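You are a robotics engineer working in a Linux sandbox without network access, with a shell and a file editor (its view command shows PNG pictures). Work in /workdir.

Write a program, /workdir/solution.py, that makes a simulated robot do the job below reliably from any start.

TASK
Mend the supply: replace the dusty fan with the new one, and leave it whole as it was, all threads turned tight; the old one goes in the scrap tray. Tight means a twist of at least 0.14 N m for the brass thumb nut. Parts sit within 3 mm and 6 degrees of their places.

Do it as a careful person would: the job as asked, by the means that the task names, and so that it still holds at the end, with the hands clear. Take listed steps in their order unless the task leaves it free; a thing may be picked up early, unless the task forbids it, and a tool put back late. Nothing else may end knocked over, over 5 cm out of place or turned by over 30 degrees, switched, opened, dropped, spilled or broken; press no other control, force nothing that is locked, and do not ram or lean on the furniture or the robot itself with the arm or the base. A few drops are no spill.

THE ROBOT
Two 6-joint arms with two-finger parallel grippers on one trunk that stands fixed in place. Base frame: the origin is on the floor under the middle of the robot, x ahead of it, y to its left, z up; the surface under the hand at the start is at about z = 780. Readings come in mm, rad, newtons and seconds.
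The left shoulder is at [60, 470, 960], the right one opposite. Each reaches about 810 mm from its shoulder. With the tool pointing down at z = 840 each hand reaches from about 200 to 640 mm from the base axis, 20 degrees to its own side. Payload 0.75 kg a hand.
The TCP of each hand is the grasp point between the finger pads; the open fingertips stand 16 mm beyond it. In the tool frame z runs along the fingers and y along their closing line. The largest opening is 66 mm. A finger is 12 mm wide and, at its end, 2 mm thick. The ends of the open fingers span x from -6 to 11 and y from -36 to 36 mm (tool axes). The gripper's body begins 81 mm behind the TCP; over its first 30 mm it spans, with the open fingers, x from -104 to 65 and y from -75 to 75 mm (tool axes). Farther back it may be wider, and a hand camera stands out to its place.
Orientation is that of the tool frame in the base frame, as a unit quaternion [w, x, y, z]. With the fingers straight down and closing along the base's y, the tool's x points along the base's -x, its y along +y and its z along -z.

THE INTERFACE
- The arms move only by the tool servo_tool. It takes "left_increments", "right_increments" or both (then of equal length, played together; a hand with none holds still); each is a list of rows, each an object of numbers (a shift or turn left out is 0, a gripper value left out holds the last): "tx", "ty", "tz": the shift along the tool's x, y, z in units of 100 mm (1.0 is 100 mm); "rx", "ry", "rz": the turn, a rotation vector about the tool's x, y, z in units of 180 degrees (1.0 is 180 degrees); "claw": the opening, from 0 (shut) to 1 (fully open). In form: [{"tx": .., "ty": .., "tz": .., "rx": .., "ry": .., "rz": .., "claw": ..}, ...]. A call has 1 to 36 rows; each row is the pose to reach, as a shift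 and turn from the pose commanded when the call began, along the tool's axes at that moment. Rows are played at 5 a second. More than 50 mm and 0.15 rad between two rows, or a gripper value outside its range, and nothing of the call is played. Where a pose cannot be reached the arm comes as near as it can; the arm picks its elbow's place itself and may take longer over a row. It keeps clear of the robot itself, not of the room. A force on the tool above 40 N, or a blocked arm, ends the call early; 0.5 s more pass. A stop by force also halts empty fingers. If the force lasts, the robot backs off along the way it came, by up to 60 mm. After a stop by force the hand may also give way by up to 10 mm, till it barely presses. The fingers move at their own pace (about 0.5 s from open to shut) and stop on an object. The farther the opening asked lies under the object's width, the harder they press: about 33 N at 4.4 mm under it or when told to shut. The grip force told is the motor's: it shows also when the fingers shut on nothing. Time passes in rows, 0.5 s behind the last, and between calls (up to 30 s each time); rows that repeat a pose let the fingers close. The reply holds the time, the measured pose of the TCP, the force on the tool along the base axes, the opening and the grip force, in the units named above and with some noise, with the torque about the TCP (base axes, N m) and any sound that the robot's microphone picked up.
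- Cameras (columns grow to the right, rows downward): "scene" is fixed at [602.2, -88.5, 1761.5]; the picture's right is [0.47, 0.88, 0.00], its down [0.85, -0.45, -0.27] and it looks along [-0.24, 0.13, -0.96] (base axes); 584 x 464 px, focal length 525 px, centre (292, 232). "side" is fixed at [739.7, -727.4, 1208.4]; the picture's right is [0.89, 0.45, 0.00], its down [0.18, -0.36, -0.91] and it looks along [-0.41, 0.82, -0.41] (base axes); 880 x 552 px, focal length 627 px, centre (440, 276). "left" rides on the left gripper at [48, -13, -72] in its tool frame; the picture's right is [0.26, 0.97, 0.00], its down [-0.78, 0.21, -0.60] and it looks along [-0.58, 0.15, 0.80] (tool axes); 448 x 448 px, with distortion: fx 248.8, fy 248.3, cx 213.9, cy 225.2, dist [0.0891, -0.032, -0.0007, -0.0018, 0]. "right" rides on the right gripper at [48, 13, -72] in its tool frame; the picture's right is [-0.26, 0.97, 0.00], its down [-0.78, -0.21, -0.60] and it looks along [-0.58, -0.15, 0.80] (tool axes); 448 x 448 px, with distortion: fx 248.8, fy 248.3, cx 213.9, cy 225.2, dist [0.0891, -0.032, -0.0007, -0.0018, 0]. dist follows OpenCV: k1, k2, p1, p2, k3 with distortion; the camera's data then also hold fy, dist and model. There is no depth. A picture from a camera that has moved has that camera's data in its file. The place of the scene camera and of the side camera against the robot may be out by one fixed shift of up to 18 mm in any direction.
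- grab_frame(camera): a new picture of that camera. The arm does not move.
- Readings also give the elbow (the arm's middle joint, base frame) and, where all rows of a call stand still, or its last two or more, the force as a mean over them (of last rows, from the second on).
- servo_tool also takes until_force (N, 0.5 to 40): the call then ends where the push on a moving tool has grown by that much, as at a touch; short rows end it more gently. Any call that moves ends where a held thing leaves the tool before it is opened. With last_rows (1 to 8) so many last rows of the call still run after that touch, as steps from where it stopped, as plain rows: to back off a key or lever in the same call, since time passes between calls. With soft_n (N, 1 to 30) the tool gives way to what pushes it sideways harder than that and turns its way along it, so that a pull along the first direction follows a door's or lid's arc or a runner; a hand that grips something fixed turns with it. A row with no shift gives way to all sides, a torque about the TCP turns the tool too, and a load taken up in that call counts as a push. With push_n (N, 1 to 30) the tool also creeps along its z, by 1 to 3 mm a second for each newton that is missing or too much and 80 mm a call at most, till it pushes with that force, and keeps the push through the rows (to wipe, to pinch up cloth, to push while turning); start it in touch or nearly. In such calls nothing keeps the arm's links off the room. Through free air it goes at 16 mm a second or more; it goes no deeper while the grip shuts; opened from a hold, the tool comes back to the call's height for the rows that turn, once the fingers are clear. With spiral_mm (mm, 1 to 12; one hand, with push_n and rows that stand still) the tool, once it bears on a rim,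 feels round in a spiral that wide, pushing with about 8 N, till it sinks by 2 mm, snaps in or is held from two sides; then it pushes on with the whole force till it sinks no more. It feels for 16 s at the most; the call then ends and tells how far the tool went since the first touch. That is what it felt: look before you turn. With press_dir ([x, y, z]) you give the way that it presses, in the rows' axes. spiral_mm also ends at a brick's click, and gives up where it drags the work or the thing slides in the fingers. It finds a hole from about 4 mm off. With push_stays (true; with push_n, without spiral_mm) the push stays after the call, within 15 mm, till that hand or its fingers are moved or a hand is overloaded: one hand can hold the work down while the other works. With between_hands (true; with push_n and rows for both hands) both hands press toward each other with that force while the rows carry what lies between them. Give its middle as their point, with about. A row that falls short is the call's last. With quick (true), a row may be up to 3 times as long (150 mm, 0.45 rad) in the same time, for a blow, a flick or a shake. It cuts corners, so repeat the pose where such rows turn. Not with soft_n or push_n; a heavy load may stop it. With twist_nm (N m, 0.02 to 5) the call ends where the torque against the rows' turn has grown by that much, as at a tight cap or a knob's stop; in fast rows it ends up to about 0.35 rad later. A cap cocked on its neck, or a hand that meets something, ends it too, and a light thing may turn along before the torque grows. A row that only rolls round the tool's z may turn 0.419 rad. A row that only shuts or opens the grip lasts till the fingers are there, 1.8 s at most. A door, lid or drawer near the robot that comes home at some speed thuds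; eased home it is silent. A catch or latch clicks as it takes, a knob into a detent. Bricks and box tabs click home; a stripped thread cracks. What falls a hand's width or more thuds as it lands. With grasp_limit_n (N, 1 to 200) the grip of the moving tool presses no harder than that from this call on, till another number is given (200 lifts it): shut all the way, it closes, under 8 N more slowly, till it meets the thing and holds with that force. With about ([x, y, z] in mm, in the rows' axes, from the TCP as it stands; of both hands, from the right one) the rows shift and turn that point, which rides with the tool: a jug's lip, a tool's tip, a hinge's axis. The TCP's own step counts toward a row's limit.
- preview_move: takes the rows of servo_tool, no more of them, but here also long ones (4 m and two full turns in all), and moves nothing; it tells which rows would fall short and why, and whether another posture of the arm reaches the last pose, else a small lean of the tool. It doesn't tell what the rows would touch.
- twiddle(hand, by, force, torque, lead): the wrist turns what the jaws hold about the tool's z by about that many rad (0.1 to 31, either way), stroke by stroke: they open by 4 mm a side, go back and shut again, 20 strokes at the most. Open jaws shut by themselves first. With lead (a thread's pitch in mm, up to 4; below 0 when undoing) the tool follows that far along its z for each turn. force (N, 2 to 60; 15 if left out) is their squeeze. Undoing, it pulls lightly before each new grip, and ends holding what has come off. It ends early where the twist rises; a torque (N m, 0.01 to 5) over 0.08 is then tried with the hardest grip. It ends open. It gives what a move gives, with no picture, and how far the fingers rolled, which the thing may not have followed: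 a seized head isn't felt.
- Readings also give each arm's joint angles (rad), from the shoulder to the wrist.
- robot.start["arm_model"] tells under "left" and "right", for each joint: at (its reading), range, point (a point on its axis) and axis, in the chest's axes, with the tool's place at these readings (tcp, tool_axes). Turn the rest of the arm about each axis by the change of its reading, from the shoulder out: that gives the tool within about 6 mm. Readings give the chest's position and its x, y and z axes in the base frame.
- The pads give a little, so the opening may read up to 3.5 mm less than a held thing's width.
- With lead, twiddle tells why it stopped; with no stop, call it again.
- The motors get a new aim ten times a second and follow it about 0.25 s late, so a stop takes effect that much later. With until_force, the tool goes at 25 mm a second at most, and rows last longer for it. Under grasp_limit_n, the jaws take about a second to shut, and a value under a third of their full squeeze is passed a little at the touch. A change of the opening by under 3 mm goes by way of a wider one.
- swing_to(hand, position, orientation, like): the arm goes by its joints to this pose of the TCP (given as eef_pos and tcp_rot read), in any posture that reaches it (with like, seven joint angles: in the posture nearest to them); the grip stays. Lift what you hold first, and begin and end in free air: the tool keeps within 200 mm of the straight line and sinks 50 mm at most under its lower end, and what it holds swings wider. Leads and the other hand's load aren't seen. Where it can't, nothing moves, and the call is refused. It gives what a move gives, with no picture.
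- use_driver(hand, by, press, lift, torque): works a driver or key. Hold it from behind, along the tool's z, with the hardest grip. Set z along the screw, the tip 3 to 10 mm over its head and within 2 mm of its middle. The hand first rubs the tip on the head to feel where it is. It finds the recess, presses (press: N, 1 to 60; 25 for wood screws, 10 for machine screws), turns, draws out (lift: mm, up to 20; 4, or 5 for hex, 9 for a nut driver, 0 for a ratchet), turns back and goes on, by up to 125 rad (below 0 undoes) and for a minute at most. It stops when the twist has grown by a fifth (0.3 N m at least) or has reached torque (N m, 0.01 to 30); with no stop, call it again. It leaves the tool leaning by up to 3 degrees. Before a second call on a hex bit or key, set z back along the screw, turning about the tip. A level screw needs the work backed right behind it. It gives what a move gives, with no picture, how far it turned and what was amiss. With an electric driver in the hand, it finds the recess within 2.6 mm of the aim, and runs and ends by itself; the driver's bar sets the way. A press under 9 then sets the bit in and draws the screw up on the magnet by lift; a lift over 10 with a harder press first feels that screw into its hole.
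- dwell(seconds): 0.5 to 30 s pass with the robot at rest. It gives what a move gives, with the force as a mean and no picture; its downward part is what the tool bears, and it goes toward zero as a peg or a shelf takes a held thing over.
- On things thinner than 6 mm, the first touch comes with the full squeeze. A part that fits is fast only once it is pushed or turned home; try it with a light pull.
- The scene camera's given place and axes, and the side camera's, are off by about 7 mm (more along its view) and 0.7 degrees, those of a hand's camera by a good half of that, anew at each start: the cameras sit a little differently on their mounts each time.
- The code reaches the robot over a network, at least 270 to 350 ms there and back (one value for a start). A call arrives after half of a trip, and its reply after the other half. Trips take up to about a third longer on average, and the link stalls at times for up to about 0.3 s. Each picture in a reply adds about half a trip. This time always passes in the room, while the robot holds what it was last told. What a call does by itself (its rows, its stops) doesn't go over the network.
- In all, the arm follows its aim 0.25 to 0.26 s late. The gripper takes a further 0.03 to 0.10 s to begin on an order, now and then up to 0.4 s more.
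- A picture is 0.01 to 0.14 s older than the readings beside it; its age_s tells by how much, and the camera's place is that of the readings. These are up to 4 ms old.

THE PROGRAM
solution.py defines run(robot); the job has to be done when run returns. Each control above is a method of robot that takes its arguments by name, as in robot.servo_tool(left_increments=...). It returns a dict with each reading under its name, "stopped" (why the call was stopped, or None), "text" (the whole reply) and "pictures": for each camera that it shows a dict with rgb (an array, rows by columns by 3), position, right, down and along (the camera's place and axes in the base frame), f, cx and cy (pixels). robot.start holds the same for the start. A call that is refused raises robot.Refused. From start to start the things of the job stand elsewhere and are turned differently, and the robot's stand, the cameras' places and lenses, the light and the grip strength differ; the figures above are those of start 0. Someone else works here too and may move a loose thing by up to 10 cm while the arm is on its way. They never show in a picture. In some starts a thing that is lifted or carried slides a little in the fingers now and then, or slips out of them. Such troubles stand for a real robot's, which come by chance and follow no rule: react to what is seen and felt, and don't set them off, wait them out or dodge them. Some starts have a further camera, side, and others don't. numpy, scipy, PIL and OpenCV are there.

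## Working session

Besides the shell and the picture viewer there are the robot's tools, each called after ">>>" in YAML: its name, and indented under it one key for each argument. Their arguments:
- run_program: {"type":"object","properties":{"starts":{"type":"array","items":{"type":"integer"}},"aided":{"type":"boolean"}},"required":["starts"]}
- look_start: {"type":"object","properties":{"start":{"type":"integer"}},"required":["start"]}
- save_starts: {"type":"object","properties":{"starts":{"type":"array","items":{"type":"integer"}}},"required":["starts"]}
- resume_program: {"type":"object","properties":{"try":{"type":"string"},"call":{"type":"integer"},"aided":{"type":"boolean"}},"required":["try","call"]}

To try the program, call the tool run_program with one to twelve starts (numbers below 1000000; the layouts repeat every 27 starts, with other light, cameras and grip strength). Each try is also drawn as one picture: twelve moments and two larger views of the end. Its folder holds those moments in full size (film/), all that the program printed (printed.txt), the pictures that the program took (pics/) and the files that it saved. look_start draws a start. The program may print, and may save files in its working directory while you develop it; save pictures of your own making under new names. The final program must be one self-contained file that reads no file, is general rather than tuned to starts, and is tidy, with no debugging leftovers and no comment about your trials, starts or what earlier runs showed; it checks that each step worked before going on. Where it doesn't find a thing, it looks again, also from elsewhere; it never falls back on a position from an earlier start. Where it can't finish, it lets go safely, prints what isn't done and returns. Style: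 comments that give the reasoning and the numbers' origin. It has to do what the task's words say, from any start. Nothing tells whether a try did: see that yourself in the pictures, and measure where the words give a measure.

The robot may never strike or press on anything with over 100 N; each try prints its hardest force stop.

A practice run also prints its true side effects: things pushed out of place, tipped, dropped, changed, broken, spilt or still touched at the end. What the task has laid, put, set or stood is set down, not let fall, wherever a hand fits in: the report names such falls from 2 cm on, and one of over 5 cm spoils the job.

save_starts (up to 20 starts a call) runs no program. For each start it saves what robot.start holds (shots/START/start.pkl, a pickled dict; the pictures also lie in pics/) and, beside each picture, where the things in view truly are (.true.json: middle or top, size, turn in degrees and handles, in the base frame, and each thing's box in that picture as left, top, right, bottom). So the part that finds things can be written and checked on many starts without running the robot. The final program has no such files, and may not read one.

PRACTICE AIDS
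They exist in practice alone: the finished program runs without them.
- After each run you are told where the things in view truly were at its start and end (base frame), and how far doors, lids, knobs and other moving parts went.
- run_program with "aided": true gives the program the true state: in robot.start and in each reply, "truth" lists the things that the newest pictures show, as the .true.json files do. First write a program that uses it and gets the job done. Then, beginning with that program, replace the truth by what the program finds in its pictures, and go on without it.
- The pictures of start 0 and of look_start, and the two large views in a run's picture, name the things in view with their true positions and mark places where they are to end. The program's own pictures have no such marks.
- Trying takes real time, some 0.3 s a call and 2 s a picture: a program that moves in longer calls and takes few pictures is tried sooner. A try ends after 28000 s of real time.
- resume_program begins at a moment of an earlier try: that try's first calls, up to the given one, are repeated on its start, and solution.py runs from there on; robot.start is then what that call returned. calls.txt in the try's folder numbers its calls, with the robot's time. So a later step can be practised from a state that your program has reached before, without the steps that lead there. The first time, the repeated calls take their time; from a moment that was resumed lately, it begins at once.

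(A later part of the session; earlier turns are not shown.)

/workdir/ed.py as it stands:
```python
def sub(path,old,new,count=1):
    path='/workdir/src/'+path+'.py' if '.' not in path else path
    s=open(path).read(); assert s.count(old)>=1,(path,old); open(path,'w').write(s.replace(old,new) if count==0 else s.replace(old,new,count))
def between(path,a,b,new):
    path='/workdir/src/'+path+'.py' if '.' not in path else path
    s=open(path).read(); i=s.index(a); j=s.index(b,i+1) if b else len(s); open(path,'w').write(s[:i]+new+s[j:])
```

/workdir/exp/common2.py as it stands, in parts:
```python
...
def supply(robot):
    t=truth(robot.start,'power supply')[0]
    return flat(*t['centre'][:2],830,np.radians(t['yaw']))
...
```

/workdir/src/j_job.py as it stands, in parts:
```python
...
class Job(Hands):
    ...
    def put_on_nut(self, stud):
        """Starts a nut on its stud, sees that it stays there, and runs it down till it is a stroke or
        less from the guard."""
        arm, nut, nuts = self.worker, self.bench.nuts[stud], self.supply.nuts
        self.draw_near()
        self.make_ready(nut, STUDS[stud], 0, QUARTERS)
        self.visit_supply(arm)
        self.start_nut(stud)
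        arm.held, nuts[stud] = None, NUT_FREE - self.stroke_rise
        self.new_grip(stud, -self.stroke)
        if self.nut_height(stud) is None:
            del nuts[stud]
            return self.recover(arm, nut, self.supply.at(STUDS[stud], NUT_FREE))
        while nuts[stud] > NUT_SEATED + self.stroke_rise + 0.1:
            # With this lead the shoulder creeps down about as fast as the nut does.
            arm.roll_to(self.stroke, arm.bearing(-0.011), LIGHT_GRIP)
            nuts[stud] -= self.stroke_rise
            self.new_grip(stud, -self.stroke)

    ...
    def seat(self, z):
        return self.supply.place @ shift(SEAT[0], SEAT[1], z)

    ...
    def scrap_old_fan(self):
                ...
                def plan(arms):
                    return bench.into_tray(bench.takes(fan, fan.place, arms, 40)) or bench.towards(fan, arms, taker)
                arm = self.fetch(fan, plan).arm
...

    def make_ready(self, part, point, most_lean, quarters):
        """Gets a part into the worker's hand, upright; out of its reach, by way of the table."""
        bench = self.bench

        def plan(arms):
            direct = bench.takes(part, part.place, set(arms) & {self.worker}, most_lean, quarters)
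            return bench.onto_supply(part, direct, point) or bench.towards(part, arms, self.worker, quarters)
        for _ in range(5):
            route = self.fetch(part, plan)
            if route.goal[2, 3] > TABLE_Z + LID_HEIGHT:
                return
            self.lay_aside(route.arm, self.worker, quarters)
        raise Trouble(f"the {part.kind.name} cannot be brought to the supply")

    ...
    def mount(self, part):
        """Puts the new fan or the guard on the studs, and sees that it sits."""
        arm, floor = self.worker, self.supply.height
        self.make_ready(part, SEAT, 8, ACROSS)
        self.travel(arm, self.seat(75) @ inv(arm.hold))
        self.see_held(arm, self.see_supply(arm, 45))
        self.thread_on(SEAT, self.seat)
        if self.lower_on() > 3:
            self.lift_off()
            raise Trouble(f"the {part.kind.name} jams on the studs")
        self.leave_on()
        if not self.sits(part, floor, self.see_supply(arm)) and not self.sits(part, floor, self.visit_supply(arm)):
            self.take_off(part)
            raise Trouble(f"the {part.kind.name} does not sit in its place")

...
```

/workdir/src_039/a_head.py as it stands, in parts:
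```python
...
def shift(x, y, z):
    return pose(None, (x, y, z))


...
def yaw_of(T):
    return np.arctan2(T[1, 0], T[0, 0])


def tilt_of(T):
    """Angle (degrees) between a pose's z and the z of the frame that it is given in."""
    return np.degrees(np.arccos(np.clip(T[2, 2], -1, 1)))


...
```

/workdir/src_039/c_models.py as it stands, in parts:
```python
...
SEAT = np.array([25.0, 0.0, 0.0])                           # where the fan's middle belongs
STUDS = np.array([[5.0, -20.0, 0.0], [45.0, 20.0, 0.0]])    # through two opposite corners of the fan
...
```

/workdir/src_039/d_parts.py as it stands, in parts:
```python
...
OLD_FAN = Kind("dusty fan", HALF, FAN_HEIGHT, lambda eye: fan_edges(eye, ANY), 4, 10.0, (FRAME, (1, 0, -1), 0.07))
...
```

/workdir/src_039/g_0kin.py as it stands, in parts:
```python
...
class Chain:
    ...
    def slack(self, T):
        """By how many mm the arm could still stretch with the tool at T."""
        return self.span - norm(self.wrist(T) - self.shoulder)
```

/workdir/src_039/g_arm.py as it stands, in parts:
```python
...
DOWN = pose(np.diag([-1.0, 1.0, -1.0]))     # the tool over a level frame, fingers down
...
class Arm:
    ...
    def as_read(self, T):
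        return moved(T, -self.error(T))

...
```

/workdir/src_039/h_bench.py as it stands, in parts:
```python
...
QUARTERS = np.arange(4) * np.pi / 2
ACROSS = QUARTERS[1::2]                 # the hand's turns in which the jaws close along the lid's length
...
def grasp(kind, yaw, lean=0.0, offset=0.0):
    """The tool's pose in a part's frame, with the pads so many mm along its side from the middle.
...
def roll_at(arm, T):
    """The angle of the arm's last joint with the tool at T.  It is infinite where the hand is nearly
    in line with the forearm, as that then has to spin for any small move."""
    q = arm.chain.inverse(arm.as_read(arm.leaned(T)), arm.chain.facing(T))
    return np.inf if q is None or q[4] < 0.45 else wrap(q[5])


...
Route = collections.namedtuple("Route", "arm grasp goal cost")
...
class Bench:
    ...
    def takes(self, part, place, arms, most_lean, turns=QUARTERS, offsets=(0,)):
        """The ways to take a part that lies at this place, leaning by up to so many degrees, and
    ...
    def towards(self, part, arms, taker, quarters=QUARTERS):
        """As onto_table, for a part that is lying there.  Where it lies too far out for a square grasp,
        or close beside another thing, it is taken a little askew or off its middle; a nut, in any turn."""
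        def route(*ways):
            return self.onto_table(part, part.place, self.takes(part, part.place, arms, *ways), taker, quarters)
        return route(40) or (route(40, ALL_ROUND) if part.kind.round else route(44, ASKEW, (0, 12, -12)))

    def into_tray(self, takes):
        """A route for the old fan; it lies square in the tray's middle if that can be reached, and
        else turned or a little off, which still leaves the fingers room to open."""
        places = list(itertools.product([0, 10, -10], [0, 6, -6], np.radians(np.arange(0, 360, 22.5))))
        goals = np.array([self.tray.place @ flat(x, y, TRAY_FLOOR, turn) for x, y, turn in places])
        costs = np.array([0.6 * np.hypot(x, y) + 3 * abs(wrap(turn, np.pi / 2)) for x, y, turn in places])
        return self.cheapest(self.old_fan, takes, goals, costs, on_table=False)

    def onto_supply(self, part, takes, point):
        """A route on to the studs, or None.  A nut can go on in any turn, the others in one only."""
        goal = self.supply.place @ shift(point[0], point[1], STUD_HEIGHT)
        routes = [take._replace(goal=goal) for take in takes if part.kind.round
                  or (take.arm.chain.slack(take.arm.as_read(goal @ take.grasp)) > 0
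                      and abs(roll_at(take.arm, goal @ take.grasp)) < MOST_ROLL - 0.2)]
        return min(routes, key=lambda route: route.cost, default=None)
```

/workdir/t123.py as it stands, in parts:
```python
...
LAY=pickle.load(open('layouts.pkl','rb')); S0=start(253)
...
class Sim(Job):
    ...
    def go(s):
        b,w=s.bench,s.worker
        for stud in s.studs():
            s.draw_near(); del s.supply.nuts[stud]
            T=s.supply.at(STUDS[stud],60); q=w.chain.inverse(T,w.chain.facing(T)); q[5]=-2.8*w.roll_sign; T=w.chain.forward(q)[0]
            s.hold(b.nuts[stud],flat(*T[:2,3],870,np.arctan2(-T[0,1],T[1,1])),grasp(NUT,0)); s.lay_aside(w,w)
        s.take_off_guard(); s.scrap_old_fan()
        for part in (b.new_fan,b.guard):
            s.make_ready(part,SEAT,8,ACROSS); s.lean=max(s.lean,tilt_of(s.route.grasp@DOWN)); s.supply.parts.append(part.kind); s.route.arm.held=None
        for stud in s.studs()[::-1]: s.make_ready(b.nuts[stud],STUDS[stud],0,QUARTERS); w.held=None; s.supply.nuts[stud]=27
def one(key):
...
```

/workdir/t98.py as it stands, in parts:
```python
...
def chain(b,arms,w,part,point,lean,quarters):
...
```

View /workdir/v/m.png

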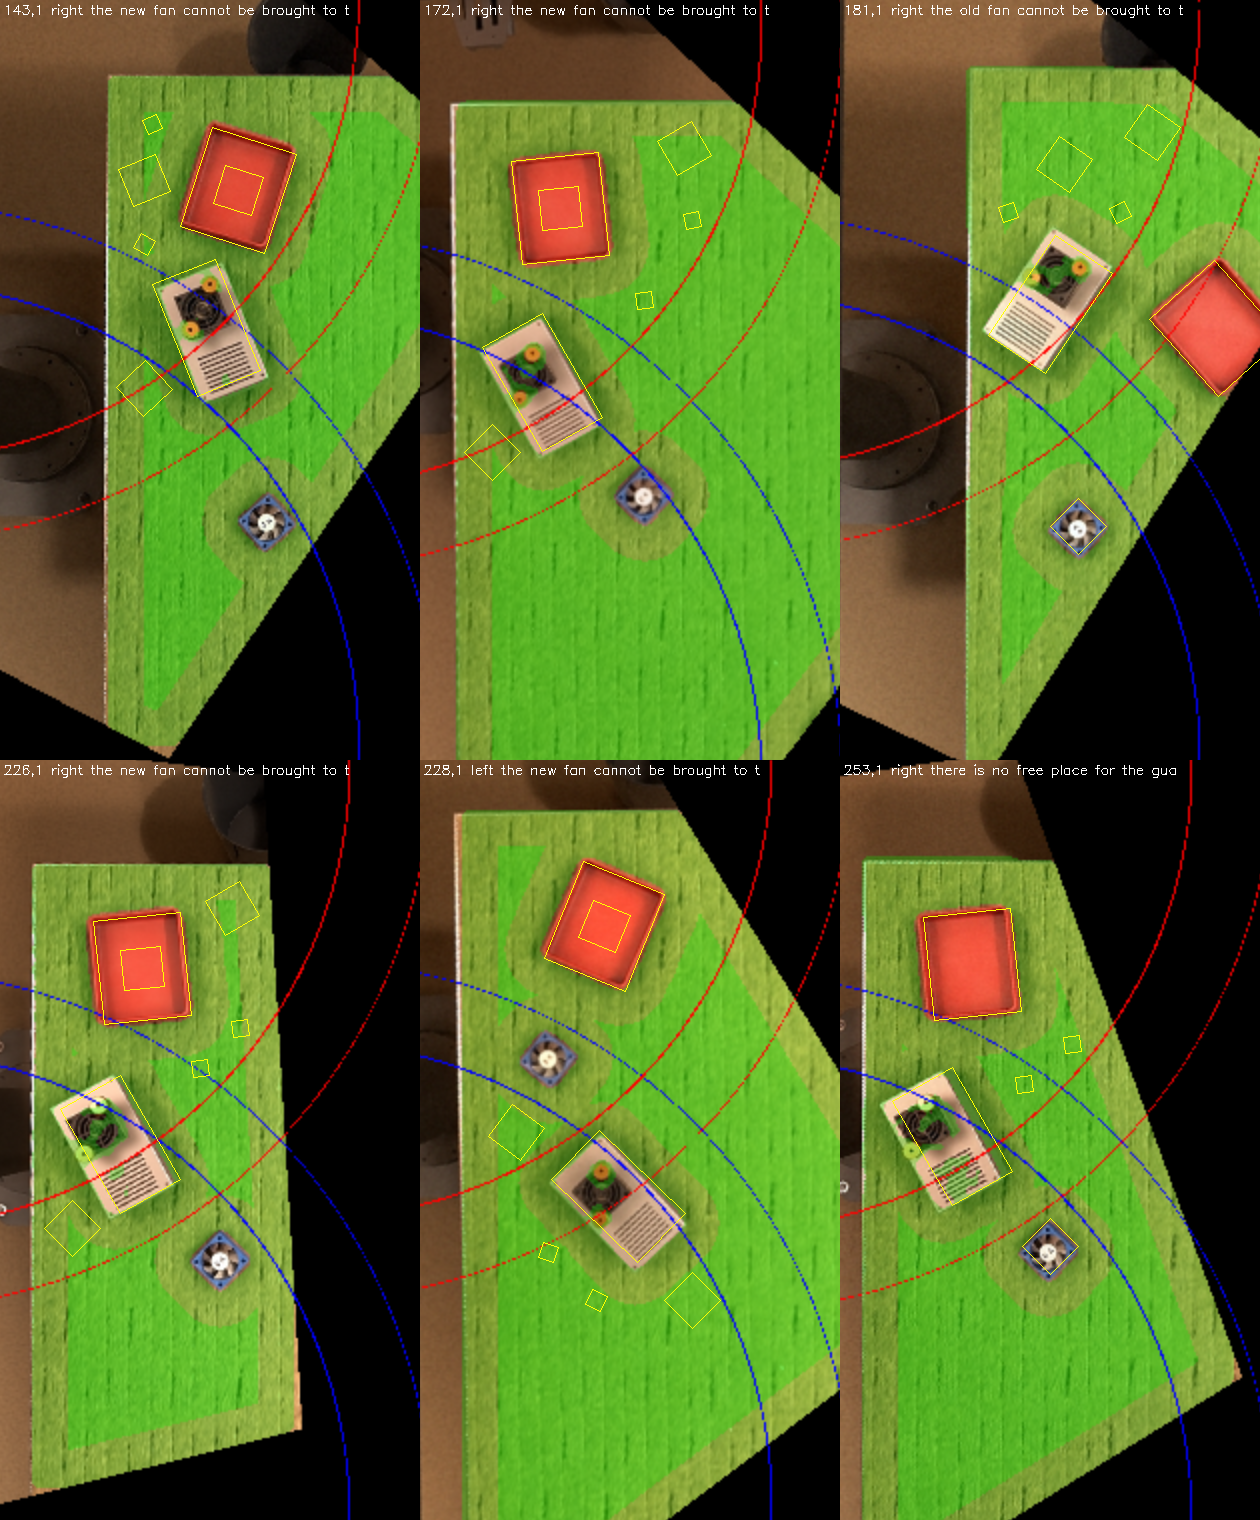

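```bash
cd /workdir && cp -r src src_042 && (timeout 560 python3 t123.py 0,2,3,4,5 > hard.txt; cut -c1-210 hard.txt | grep -v ' None ')
```

```text
(12, 0) the new fan cannot be brought to the supply 10 0 2.3 l thu>350,150 thu>400,210 gua>550,230 dus>320,20 r0 dus>442,-240 r0 new>320,20 r0 new>320,20 r0 new>320,20 r0 new>320,20 r0 new>320,20
(181, 0) the old fan cannot be brought to the tray 8 0 1.4 r thu>410,-210 thu>530,-220 gua>460,-290 dus>580,-300 r0 dus>580,-300 r0 dus>580,-300 r0 dus>580,-300 r0 dus>580,-300
(228, 0) the new fan cannot be brought to the supply 10 0 2.5 l thu>330,130 thu>390,190 gua>540,200 dus>320,-10 r0 dus>430,-268 r0 new>320,-10 r0 new>320,-10 r0 new>320,-10 r0 new>320,-10 r0 new>320,-10
(253, 0) there is no free place for the guard 2 0 0.0 r thu>490,-120 thu>430,-70
(120, 2) the new fan cannot be brought to the supply 10 0 2.8 l thu>327,159 thu>377,219 gua>557,229 dus>297,29 r0 dus>425,-239 r0 new>297,19 r0 new>297,19 r0 new>297,19 r0 new>297,19 r0 new>297,19
(127, 2) the old fan cannot be brought to the tray 8 0 1.6 r thu>558,-235 thu>438,-245 gua>508,-315 dus>598,-355 r0 dus>598,-355 r0 dus>598,-355 r0 dus>598,-355 r0 dus>598,-355
(181, 2) the old fan cannot be brought to the tray 8 0 1.3 r thu>527,-213 thu>417,-233 gua>487,-293 dus>587,-313 r0 dus>587,-313 r0 dus>587,-313 r0 dus>587,-313 r0 dus>587,-313
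(208, 2) the old fan cannot be brought to the tray 8 0 1.3 r thu>545,-221 thu>415,-241 gua>495,-301 dus>595,-331 r0 dus>595,-331 r0 dus>595,-331 r0 dus>595,-331 r0 dus>595,-331
(228, 2) the new fan cannot be brought to the supply 10 0 2.5 l thu>356,167 thu>416,217 gua>536,207 dus>326,-13 r0 dus>436,-271 r0 new>326,-13 r0 new>326,-13 r0 new>326,-13 r0 new>326,-13 r0 new>326,-13
(253, 2) the new fan cannot be brought to the supply 9 0 1.4 r thu>460,-83 thu>300,-123 gua>510,-143 dus>395,-213 l0 new>310,117 l0 new>310,117 l0 new>310,117 l0 new>310,117 l0 new>310,117
(12, 3) the new fan cannot be brought to the supply 10 0 2.2 l thu>339,134 thu>389,194 gua>559,234 dus>329,14 r0 dus>451,-236 r0 new>329,24 r0 new>329,24 r0 new>329,24 r0 new>329,24 r0 new>329,24
(154, 3) the old fan cannot be brought to the tray 8 0 1.5 r thu>520,-196 thu>410,-216 gua>480,-276 dus>590,-306 r0 dus>590,-306 r0 dus>590,-306 r0 dus>590,-306 r0 dus>590,-306
(181, 3) the old fan cannot be brought to the tray 8 0 1.4 r thu>404,-199 thu>524,-209 gua>454,-279 dus>574,-289 r0 dus>574,-289 r0 dus>574,-289 r0 dus>574,-289 r0 dus>574,-289
(253, 3) the new fan cannot be brought to the supply 9 0 1.2 r thu>473,-99 thu>263,-109 gua>403,-69 dus>358,-199 l12 new>453,1 l12 new>453,1 l12 new>453,1 l12 new>453,1 l12 new>453,1
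(118, 4) the new fan cannot be brought to the supply 9 0 2.8 r thu>562,-258 thu>532,-178 gua>442,-68 dus>389,-200 l0 new>302,112 l0 new>302,112 l0 new>302,112 l0 new>302,112 l0 new>302,112
(143, 4) the new fan cannot be brought to the supply 9 0 2.2 r thu>398,-329 thu>378,-189 gua>388,-259 dus>506,-247 l0 new>388,11 l0 new>388,11 l0 new>388,11 l0 new>388,11 l0 new>388,11
(181, 4) the old fan cannot be brought to the tray 8 0 1.4 r thu>404,-210 thu>524,-220 gua>454,-290 dus>574,-300 r0 dus>574,-300 r0 dus>574,-300 r0 dus>574,-300 r0 dus>574,-300
(224, 4) the new fan cannot be brought to the supply 9 0 1.4 r thu>388,-297 thu>378,-197 gua>598,-307 dus>503,-212 l0 new>388,43 l0 new>388,43 l0 new>388,43 l0 new>388,43 l0 new>388,43
(253, 4) there is no free place for the guard 2 0 0.0 r thu>482,-116 thu>422,-66
(19, 5) the old fan cannot be brought to the tray 8 0 1.5 r thu>553,-240 thu>433,-250 gua>503,-320 dus>603,-350 r0 dus>603,-350 r0 dus>603,-350 r0 dus>603,-350 r0 dus>603,-350
(147, 5) the new fan cannot be brought to the supply 10 0 2.3 l thu>332,137 thu>382,197 gua>302,207 dus>322,-3 r0 dus>434,-268 r0 new>322,-13 r0 new>322,-13 r0 new>322,-13 r0 new>322,-13 r0 new>322,-13
(167, 5) there is no free place for the guard 2 0 0.0 r thu>372,-191 thu>372,-271
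(181, 5) the old fan cannot be brought to the tray 8 0 1.5 r thu>537,-229 thu>417,-219 gua>477,-299 dus>587,-329 r0 dus>587,-329 r0 dus>587,-329 r0 dus>587,-329 r0 dus>587,-329
(184, 5) the new fan cannot be brought to the supply 10 0 34.6 r thu>432,-142 thu>342,-152 gua>522,-172 dus>332,-222 r36 dus>537,6 l16 new>332,108 l0 new>332,108 l0 new>332,108 l0 new>332,108 l0 new>332,108
(224, 5) the new fan cannot be brought to the supply 9 0 1.2 r thu>390,-305 thu>380,-155 gua>390,-235 dus>505,-220 l0 new>390,25 l0 new>390,25 l0 new>390,25 l0 new>390,25 l0 new>390,25
(226, 5) the new fan cannot be brought to the supply 9 0 1.3 r thu>457,-87 thu>517,-157 gua>507,-287 dus>395,-212 l0 new>307,113 l0 new>307,113 l0 new>307,113 l0 new>307,113 l0 new>307,113
(253, 5) there is no free place for the guard 2 0 0.0 r thu>490,-120 thu>430,-70
975 failed 27 moves [  0   0   4   0   2 427 415 104   9   7   7] time [ 0.5  2.  34.6]
```

```bash
cd /workdir && cat > t125.py <<'EOF'
from t123 import *
for i,seed in ((181,0),(127,2),(154,3),(19,5)):
    s=Sim(LAY[i],np.random.default_rng(seed*1000+i) if seed else None)
    try: s.go()
    except Trouble as e: print(e)
    b=s.bench; fan=b.old_fan
    print(i,'tray',b.tray.place[:2,3],[round(a.chain.slack(b.tray.place@DOWN)) for a in s.arms],'fan',fan.place[:2,3],np.degrees(yaw_of(fan.place)))
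    print(' takes',[(t.arm.side[0],round(np.degrees(np.arctan2(*(t.grasp@DOWN)[[0,2],2]) if abs(t.grasp[0,2])>abs(t.grasp[1,2]) else np.arctan2(*(t.grasp@DOWN)[[1,2],2]))),round(np.degrees(yaw_of(t.grasp)))) for t in b.takes(fan,fan.place,s.arms,40) if tilt_of(t.grasp@DOWN)>20])
    for a in s.arms:
        print(' ',a.side,[lean for lean in range(-44,45,4) if b.into_tray([Route(a,grasp(OLD_FAN,0,lean),None,0)])])
EOF
python3 t125.py; grep -E 'scrap|set_down|lay_in' runs/036_start181/trace.txt | cut -c1-150
```

```text
the old fan cannot be brought to the tray
181 tray [670. -65.] [-206, -127] fan [ 580. -300.] -55.99999999999999
 takes [('r', -40, 180), ('r', -36, 180), ('r', -32, 180), ('r', -28, 180), ('r', 28, 0), ('r', -24, 180), ('r', -24, -90), ('r', 24, 0), ('r', 24, 180), ('r', -24, 0), ('r', -24, 90), ('r', 28, 180), ('r', -28, 0), ('r', -32, 0), ('r', -36, 0)]
  left []
  right [-44, 44]
the old fan cannot be brought to the tray
127 tray [682.54 -85.48] [-229, -126] fan [ 597.54 -355.48] -55.99999999999999
 takes [('r', -40, 180), ('r', -36, 180), ('r', -32, 180), ('r', -28, 180), ('r', -24, 180), ('r', -24, -90), ('r', 24, 0), ('r', 24, 180), ('r', -24, 0), ('r', -24, 90), ('r', -28, 0), ('r', -32, 0), ('r', -36, 0), ('r', -40, 0)]
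  left []
  right [44]
the old fan cannot be brought to the tray
154 tray [654.55 -48.21] [-183, -123] fan [ 589.55 -305.71] -55.99999999999999
 takes [('r', -40, 180), ('r', -36, 180), ('r', -32, 180), ('r', -28, 180), ('r', -28, -90), ('r', -24, 180), ('r', -24, -90), ('r', -24, 0), ('r', -24, 90), ('r', -28, 0), ('r', -28, 90), ('r', -32, 0), ('r', -36, 0)]
  left []
  right [-44, 44]
the old fan cannot be brought to the tray
19 tray [678.49 -92.59] [-230, -119] fan [ 603.49 -350.09] -55.99999999999999
 takes [('r', -40, 180), ('r', -36, 180), ('r', -32, 180), ('r', -32, -90), ('r', -28, 180), ('r', -28, -90), ('r', -24, 180), ('r', -24, -90), ('r', -24, 0), ('r', -24, 90), ('r', -28, 0), ('r', -28, 90), ('r', -32, 0), ('r', -32, 90), ('r', -36, 0), ('r', -40, 0)]
  left []
  right [-44, 44]
  43   92.9      set_down  R [ 526.  -221.7  780. ] 32.0
  89  198.0      set_down  R [ 386.  -231.7  780. ] 32.0
 118  246.4    set_down  R [ 456.  -291.7  780. ] 66.0
 129  266.5  scrap_old_fan 
 148  295.1    lay_in_tray  R
 148  295.1      set_down  R [ 576.  -301.7  780. ] 66.0
 179  351.3    lay_in_tray  R
 179  351.3      find  R scrap tray [642.4 -80.6 898.2]
 183  361.4        part scrap tray 1.00 at [647.7 -79.5 780. ] 48 tilt 0 tcp [ -6.5   3.7 115.8] err [ 0.1 -1.5  0.5] []
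 183  361.4      find  R scrap tray [644.1 -83.4 898.2]
 187  367.3        part scrap tray 0.98 at [649.  -80.7 780. ] 47 tilt 0 tcp [ -7.    2.9 119.3] err [-0.3 -2.3  0.2] []
 187  367.3      set_down  R [649.  -80.7 784. ] 59.0
 214  418.4        set_down  L [386.   18.3 780. ] 66.0
```

```bash
cd /workdir && python3 - <<'EOF'
from ed import *
sub('j_job','''    def make_ready(self, part, point, most_lean, quarters):
        """Gets a part into the worker's hand, upright; out of its reach, by way of the table."""
        bench = self.bench

        def plan(arms):
            direct = bench.takes(part, part.place, set(arms) & {self.worker}, most_lean, quarters)
            return bench.onto_supply(part, direct, point) or bench.towards(part, arms, self.worker, quarters)
        for _ in range(5):
''','''    def make_ready(self, part, point):
        """Gets a part into the worker's hand, upright; out of its reach, by way of the table.  That
        takes three rounds at most, unless no place near enough is free; then the hand has to lean."""
        bench, quarters = self.bench, QUARTERS if part.kind.round else ACROSS

        def plan(arms):
            direct = bench.takes(part, part.place, set(arms) & {self.worker}, most_lean, quarters)
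            return bench.onto_supply(part, direct, point) or bench.towards(part, arms, self.worker, quarters)
        for most_lean in [0] * 5 if part.kind.round else [8, 8, 8, 20, 32]:
''')
sub('j_job','self.make_ready(nut, STUDS[stud], 0, QUARTERS)','self.make_ready(nut, STUDS[stud])')
sub('j_job','self.make_ready(part, SEAT, 8, ACROSS)','self.make_ready(part, SEAT)')
sub('j_job','bench.takes(fan, fan.place, arms, 40))','bench.takes(fan, fan.place, arms, 44))')
EOF
sed -i 's/make_ready(part,SEAT,8,ACROSS)/make_ready(part,SEAT)/; s/STUDS\[stud\],0,QUARTERS)/STUDS[stud])/' t123.py
cat > t126.py <<'EOF'
from t123 import *
import re
keys=[eval(re.match(r'\(\d+, \d+\)',l)[0]) for l in open('hard.txt') if l.startswith('(') and (' None ' not in l or len(sys.argv)>1)]+[(i,1) for i in (143,172,181,226,228,253)]
if __name__=='__main__':
    with Pool(2) as p: res=p.map(one,keys,1)
    for r in res: print(*r)
    print(len(res),'failed',sum(bool(r[1]) for r in res))
EOF
time python3 t126.py | cut -c1-200
```

```text
(12, 0) None 8 12 1.8 l thu>350,150 thu>400,210 gua>550,230 dus>320,20 r0 dus>442,-240 r0 new>320,20 r0 new>320,20 r0 new>320,20 l12 l0 l0 l0
(181, 0) None 7 0 0.9 r thu>410,-210 thu>530,-220 gua>460,-290 dus>580,-300 r44 dus>663,-72 l0 new>410,30 r12 new>580,-300 r0 r0 r0 r0
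(228, 0) the new fan cannot be brought to the supply 10 0 2.9 l thu>330,130 thu>390,190 gua>540,200 dus>320,-10 r0 dus>430,-268 r0 new>320,-10 r0 new>320,-10 r0 new>320,-10 r0 new>320,-10 r0 new>320,-
(253, 0) there is no free place for the guard 2 0 0.0 r thu>490,-120 thu>430,-70
(120, 2) None 8 12 2.1 l thu>327,159 thu>377,219 gua>557,229 dus>297,29 r0 dus>425,-239 r0 new>297,19 r0 new>297,19 r0 new>297,19 l12 l0 l0 l0
(127, 2) the old fan cannot be brought to the tray 8 0 1.9 r thu>558,-235 thu>438,-245 gua>508,-315 dus>598,-355 r0 dus>598,-355 r0 dus>598,-355 r0 dus>598,-355 r0 dus>598,-355
(181, 2) the old fan cannot be brought to the tray 8 0 1.5 r thu>527,-213 thu>417,-233 gua>487,-293 dus>587,-313 r0 dus>587,-313 r0 dus>587,-313 r0 dus>587,-313 r0 dus>587,-313
(208, 2) None 7 0 0.9 r thu>545,-221 thu>415,-241 gua>495,-301 dus>595,-331 r44 dus>663,-69 l0 new>415,29 r12 new>595,-331 r0 r0 r0 r0
(228, 2) the new fan cannot be brought to the supply 10 0 2.9 l thu>356,167 thu>416,217 gua>536,207 dus>326,-13 r0 dus>436,-271 r0 new>326,-13 r0 new>326,-13 r0 new>326,-13 r0 new>326,-13 r0 new>326,-
(253, 2) None 7 20 1.1 r thu>460,-83 thu>300,-123 gua>510,-143 dus>395,-213 l0 new>310,117 l0 new>310,117 l0 new>310,117 r20 r0 r0 r0
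(12, 3) the new fan cannot be brought to the supply 10 0 2.5 l thu>339,134 thu>389,194 gua>559,234 dus>329,14 r0 dus>451,-236 r0 new>329,24 r0 new>329,24 r0 new>329,24 r0 new>329,24 r0 new>329,24
(154, 3) None 7 0 1.0 r thu>520,-196 thu>410,-216 gua>480,-276 dus>590,-306 r44 dus>648,-56 l0 new>400,54 r16 new>590,-306 r0 r0 r0 r0
(181, 3) None 7 0 0.9 r thu>404,-199 thu>524,-209 gua>454,-279 dus>574,-289 r44 dus>657,-61 l0 new>404,41 r12 new>574,-289 r0 r0 r0 r0
(253, 3) None 7 12 1.0 r thu>473,-99 thu>263,-109 gua>403,-69 dus>358,-199 l12 new>453,1 l12 new>453,1 l12 new>453,1 r12 r0 r0 r0
(118, 4) None 7 20 1.9 r thu>562,-258 thu>532,-178 gua>442,-68 dus>389,-200 l0 new>302,112 l0 new>302,112 l0 new>302,112 r20 r0 r0 r0
(143, 4) None 7 12 1.6 r thu>398,-329 thu>378,-189 gua>388,-259 dus>506,-247 l0 new>388,11 l0 new>388,11 l0 new>388,11 r12 r0 r0 r0
(181, 4) None 6 8 0.6 r thu>404,-210 thu>524,-220 gua>454,-290 dus>574,-300 r44 dus>657,-73 l0 new>404,30 r8 r0 r0 r0
(224, 4) None 7 16 1.0 r thu>388,-297 thu>378,-197 gua>598,-307 dus>503,-212 l0 new>388,43 l0 new>388,43 l0 new>388,43 r16 r0 r0 r0
(253, 4) there is no free place for the guard 2 0 0.0 r thu>482,-116 thu>422,-66
(19, 5) None 7 0 1.0 r thu>553,-240 thu>433,-250 gua>503,-320 dus>603,-350 r44 dus>674,-89 l4 new>423,10 r12 new>603,-350 r0 r0 r0 r0
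(147, 5) the new fan cannot be brought to the supply 10 0 2.5 l thu>332,137 thu>382,197 gua>302,207 dus>322,-3 r0 dus>434,-268 r0 new>322,-13 r0 new>322,-13 r0 new>322,-13 r0 new>322,-13 r0 new>322,-1
(167, 5) there is no free place for the guard 2 0 0.0 r thu>372,-191 thu>372,-271
(181, 5) None 7 0 0.9 r thu>537,-229 thu>417,-219 gua>477,-299 dus>587,-329 r44 dus>671,-81 l0 new>417,21 r12 new>587,-329 r0 r0 r0 r0
(184, 5) the new fan cannot be brought to the supply 10 0 37.0 r thu>432,-142 thu>342,-152 gua>522,-172 dus>332,-222 r36 dus>537,6 l16 new>332,108 l0 new>332,108 l0 new>332,108 l0 new>332,108 l0 new>3
(224, 5) None 7 12 0.9 r thu>390,-305 thu>380,-155 gua>390,-235 dus>505,-220 l0 new>390,25 l0 new>390,25 l0 new>390,25 r12 r0 r0 r0
(226, 5) None 7 20 0.9 r thu>457,-87 thu>517,-157 gua>507,-287 dus>395,-212 l0 new>307,113 l0 new>307,113 l0 new>307,113 r20 r0 r0 r0
(253, 5) there is no free place for the guard 2 0 0.0 r thu>490,-120 thu>430,-70
(143, 1) None 7 12 2.2 r thu>373,-159 thu>383,-309 gua>373,-239 dus>491,-226 l0 new>373,21 l0 new>373,21 l0 new>373,21 r12 r0 r0 r0
(172, 1) None 7 12 1.4 r thu>495,-125 thu>555,-225 gua>545,-315 dus>390,-240 l0 new>305,65 l0 new>305,65 l0 new>305,65 r12 r0 r0 r0
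(181, 1) None 7 0 0.9 r thu>542,-211 thu>402,-211 gua>472,-271 dus>582,-311 r44 dus>657,-62 l0 new>402,29 r8 new>582,-311 r0 r0 r0 r0
(226, 1) None 7 20 0.9 r thu>454,-89 thu>504,-139 gua>494,-289 dus>382,-214 l0 new>294,111 l0 new>294,111 l0 new>294,111 r20 r0 r0 r0
(228, 1) the new fan cannot be brought to the supply 10 0 2.8 l thu>362,153 thu>422,213 gua>542,213 dus>322,3 r0 dus>432,-255 r0 new>322,3 r0 new>322,3 r0 new>322,3 r0 new>322,3 r0 new>322,3
(253, 1) there is no free place for the guard 2 0 0.0 r thu>492,-122 thu>432,-72
33 failed 13
real	0m52.527s
user	1m18.178s
sys	0m0.124s
```

```bash
cd /workdir && cat > t127.py <<'EOF'
from t123 import *
def lean_of(G): 
    z=G[:3,2]; x=G[:3,0]; return round(np.degrees(np.arcsin(x[2])))
for i,seed in ((228,0),(12,3),(147,5),(184,5)):
    s=Sim(LAY[i],np.random.default_rng(seed*1000+i) if seed else None)
    try: s.go()
    except Trouble as e: print(e)
    b=s.bench; fan=b.new_fan; w=s.worker
    print(i,'supply',s.supply.place[:2,3],round(np.degrees(yaw_of(s.supply.place))),'fan',fan.place[:2,3],np.degrees(yaw_of(fan.place)),'slack',w.chain.slack(fan.place@shift(0,0,60)@DOWN))
    for q,name in ((ACROSS,'across'),(QUARTERS[::2],'along')):
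        print(' ',name,[(lean_of(t.grasp),round(np.degrees(yaw_of(t.grasp))),round(t.cost),round(roll_at(w,s.seat(35)@t.grasp),1),round(w.chain.slack(w.as_read(s.seat(35)@t.grasp)))) for t in b.takes(fan,fan.place,[w],40,q)])
EOF
python3 t127.py; python3 t124.py 228,0 12,3 184,5 167,5 253,0 253,4
```

```text
the new fan cannot be brought to the supply
228 supply [439.51  79.65] -136 fan [320. -10.] 36.0 slack 54.33379216768128
  across [(-24, 90, 33, np.float64(-3.1), -32), (-20, 90, 32, np.float64(-3.1), -20), (-16, 90, 26, np.float64(-3.1), -7), (-12, 90, 17, np.float64(-3.1), 6), (-8, 90, 9, np.float64(-3.1), 20), (-4, 90, 5, np.float64(-3.1), 34), (0, 90, 1, np.float64(-3.1), 48), (4, 90, 5, np.float64(-3.1), 62), (8, 90, 10, np.float64(-3.1), 77)]
  along [(-40, 180, 44, np.float64(-1.9), 45), (-36, 180, 38, np.float64(-1.9), 46), (-32, 180, 33, np.float64(-1.8), 47), (-28, 180, 29, np.float64(-1.8), 47), (-24, 180, 25, np.float64(-1.8), 48), (-24, 0, 59, np.float64(1.8), 41), (-20, 180, 21, np.float64(-1.7), 48), (-20, 0, 38, np.float64(1.8), 42), (-16, 180, 17, np.float64(-1.7), 48), (-16, 0, 18, np.float64(1.8), 43), (-12, 180, 13, np.float64(-1.6), 48), (-12, 0, 14, np.float64(1.7), 45), (-8, 180, 9, np.float64(-1.6), 48), (-8, 0, 10, np.float64(1.7), 46), (-4, 180, 5, np.float64(-1.6), 47), (-4, 0, 6, np.float64(1.6), 46), (0, 180, 1, np.float64(-1.5), 47), (0, 0, 2, np.float64(1.6), 47), (4, 180, 7, np.float64(-1.5), 46), (4, 0, 6, np.float64(1.6), 48), (8, 180, 28, np.float64(-1.5), 45), (8, 0, 10, np.float64(1.5), 48), (12, 0, 14, np.float64(1.5), 48), (16, 0, 18, np.float64(1.5), 48), (20, 0, 22, np.float64(1.4), 48), (24, 0, 26, np.float64(1.4), 48), (28, 0, 30, np.float64(1.3), 47), (32, 0, 34, np.float64(1.3), 47), (36, 0, 38, np.float64(1.3), 46), (40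, 0, 44, np.float64(1.2), 45)]
the new fan cannot be brought to the supply
12 supply [463.8  104.04] -132 fan [328.8   24.04] 44.0 slack 79.24007148466933
  across [(-20, 90, 21, np.float64(-3.1), -20), (-16, 90, 17, np.float64(-3.1), -7), (-12, 90, 13, np.float64(-3.1), 6), (-8, 90, 9, np.float64(-3.1), 20), (-4, 90, 5, np.float64(-3.1), 33), (0, 90, 1, np.float64(-3.1), 48), (4, 90, 5, np.float64(-3.1), 62), (8, 90, 9, np.float64(-3.1), 76), (12, 90, 13, np.float64(-3.1), 91), (16, 90, 19, np.float64(-3.1), 106)]
  along [(-40, 180, 42, np.float64(-1.9), 45), (-36, 180, 38, np.float64(-1.9), 46), (-32, 180, 34, np.float64(-1.8), 46), (-28, 180, 30, np.float64(-1.8), 47), (-24, 180, 26, np.float64(-1.8), 47), (-24, 0, 58, np.float64(1.8), 40), (-20, 180, 21, np.float64(-1.7), 48), (-20, 0, 37, np.float64(1.8), 42), (-16, 180, 17, np.float64(-1.7), 48), (-16, 0, 18, np.float64(1.7), 43), (-12, 180, 13, np.float64(-1.7), 48), (-12, 0, 14, np.float64(1.7), 44), (-8, 180, 9, np.float64(-1.6), 47), (-8, 0, 10, np.float64(1.7), 45), (-4, 180, 5, np.float64(-1.6), 47), (-4, 0, 6, np.float64(1.6), 46), (0, 180, 1, np.float64(-1.5), 47), (0, 0, 2, np.float64(1.6), 47), (4, 180, 5, np.float64(-1.5), 46), (4, 0, 6, np.float64(1.5), 47), (8, 180, 9, np.float64(-1.5), 45), (8, 0, 10, np.float64(1.5), 48), (12, 180, 13, np.float64(-1.4), 44), (12, 0, 14, np.float64(1.5), 48), (16, 180, 17, np.float64(-1.4), 43), (16, 0, 18, np.float64(1.4), 48), (20, 180, 46, np.float64(-1.4), 42), (20, 0, 22, np.float64(1.4), 48), (24, 180, 54, np.float64(-1.3), 40), (24, 0, 26, np.float64(1.4), 47), (28, 0, 30, np.float64(1.3), 47), (32, 0, 34, np.float64(1.3), 46), (36, 0, 38, np.float64(1.3), 45), (40, 0, 42, np.float64(1.2), 45)]
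the new fan cannot be brought to the supply
147 supply [438.85  91.73] -132 fan [321.63 -13.2 ] 44.0 slack 50.78231988106347
  across [(-28, 90, 29, np.float64(-3.1), -42), (-24, 90, 25, np.float64(-3.1), -30), (-20, 90, 21, np.float64(-3.1), -18), (-16, 90, 17, np.float64(-3.1), -5), (-12, 90, 13, np.float64(-3.1), 8), (-8, 90, 9, np.float64(-3.1), 21), (-4, 90, 5, np.float64(-3.1), 35), (0, 90, 1, np.float64(-3.1), 49), (4, 90, 5, np.float64(-3.1), 63), (20, -90, 23, np.float64(0.1), -20), (24, -90, 27, np.float64(0.1), -32), (28, -90, 31, np.float64(0.1), -43)]
  along [(-24, 180, 30, np.float64(-1.7), 53), (-24, 0, 59, np.float64(1.8), 38), (-20, 180, 24, np.float64(-1.7), 53), (-20, 0, 38, np.float64(1.8), 40), (-16, 180, 17, np.float64(-1.7), 52), (-16, 0, 18, np.float64(1.8), 42), (-12, 180, 13, np.float64(-1.6), 51), (-12, 0, 14, np.float64(1.7), 44), (-8, 180, 9, np.float64(-1.6), 50), (-8, 0, 10, np.float64(1.7), 45), (-4, 180, 5, np.float64(-1.5), 49), (-4, 0, 6, np.float64(1.7), 47), (0, 180, 1, np.float64(-1.5), 48), (0, 0, 2, np.float64(1.6), 48), (4, 180, 7, np.float64(-1.5), 46), (4, 0, 6, np.float64(1.6), 49), (8, 180, 35, np.float64(-1.4), 45), (8, 0, 10, np.float64(1.6), 50), (12, 180, 40, np.float64(-1.4), 43), (12, 0, 14, np.float64(1.5), 51), (16, 0, 18, np.float64(1.5), 52), (20, 0, 24, np.float64(1.4), 53), (24, 0, 31, np.float64(1.4), 53)]
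the new fan cannot be brought to the supply
184 supply [384.93  -9.42] -68 fan [332.43 108.08] 117.99999999999999 slack -38.286822677484
  across []
  along []
```

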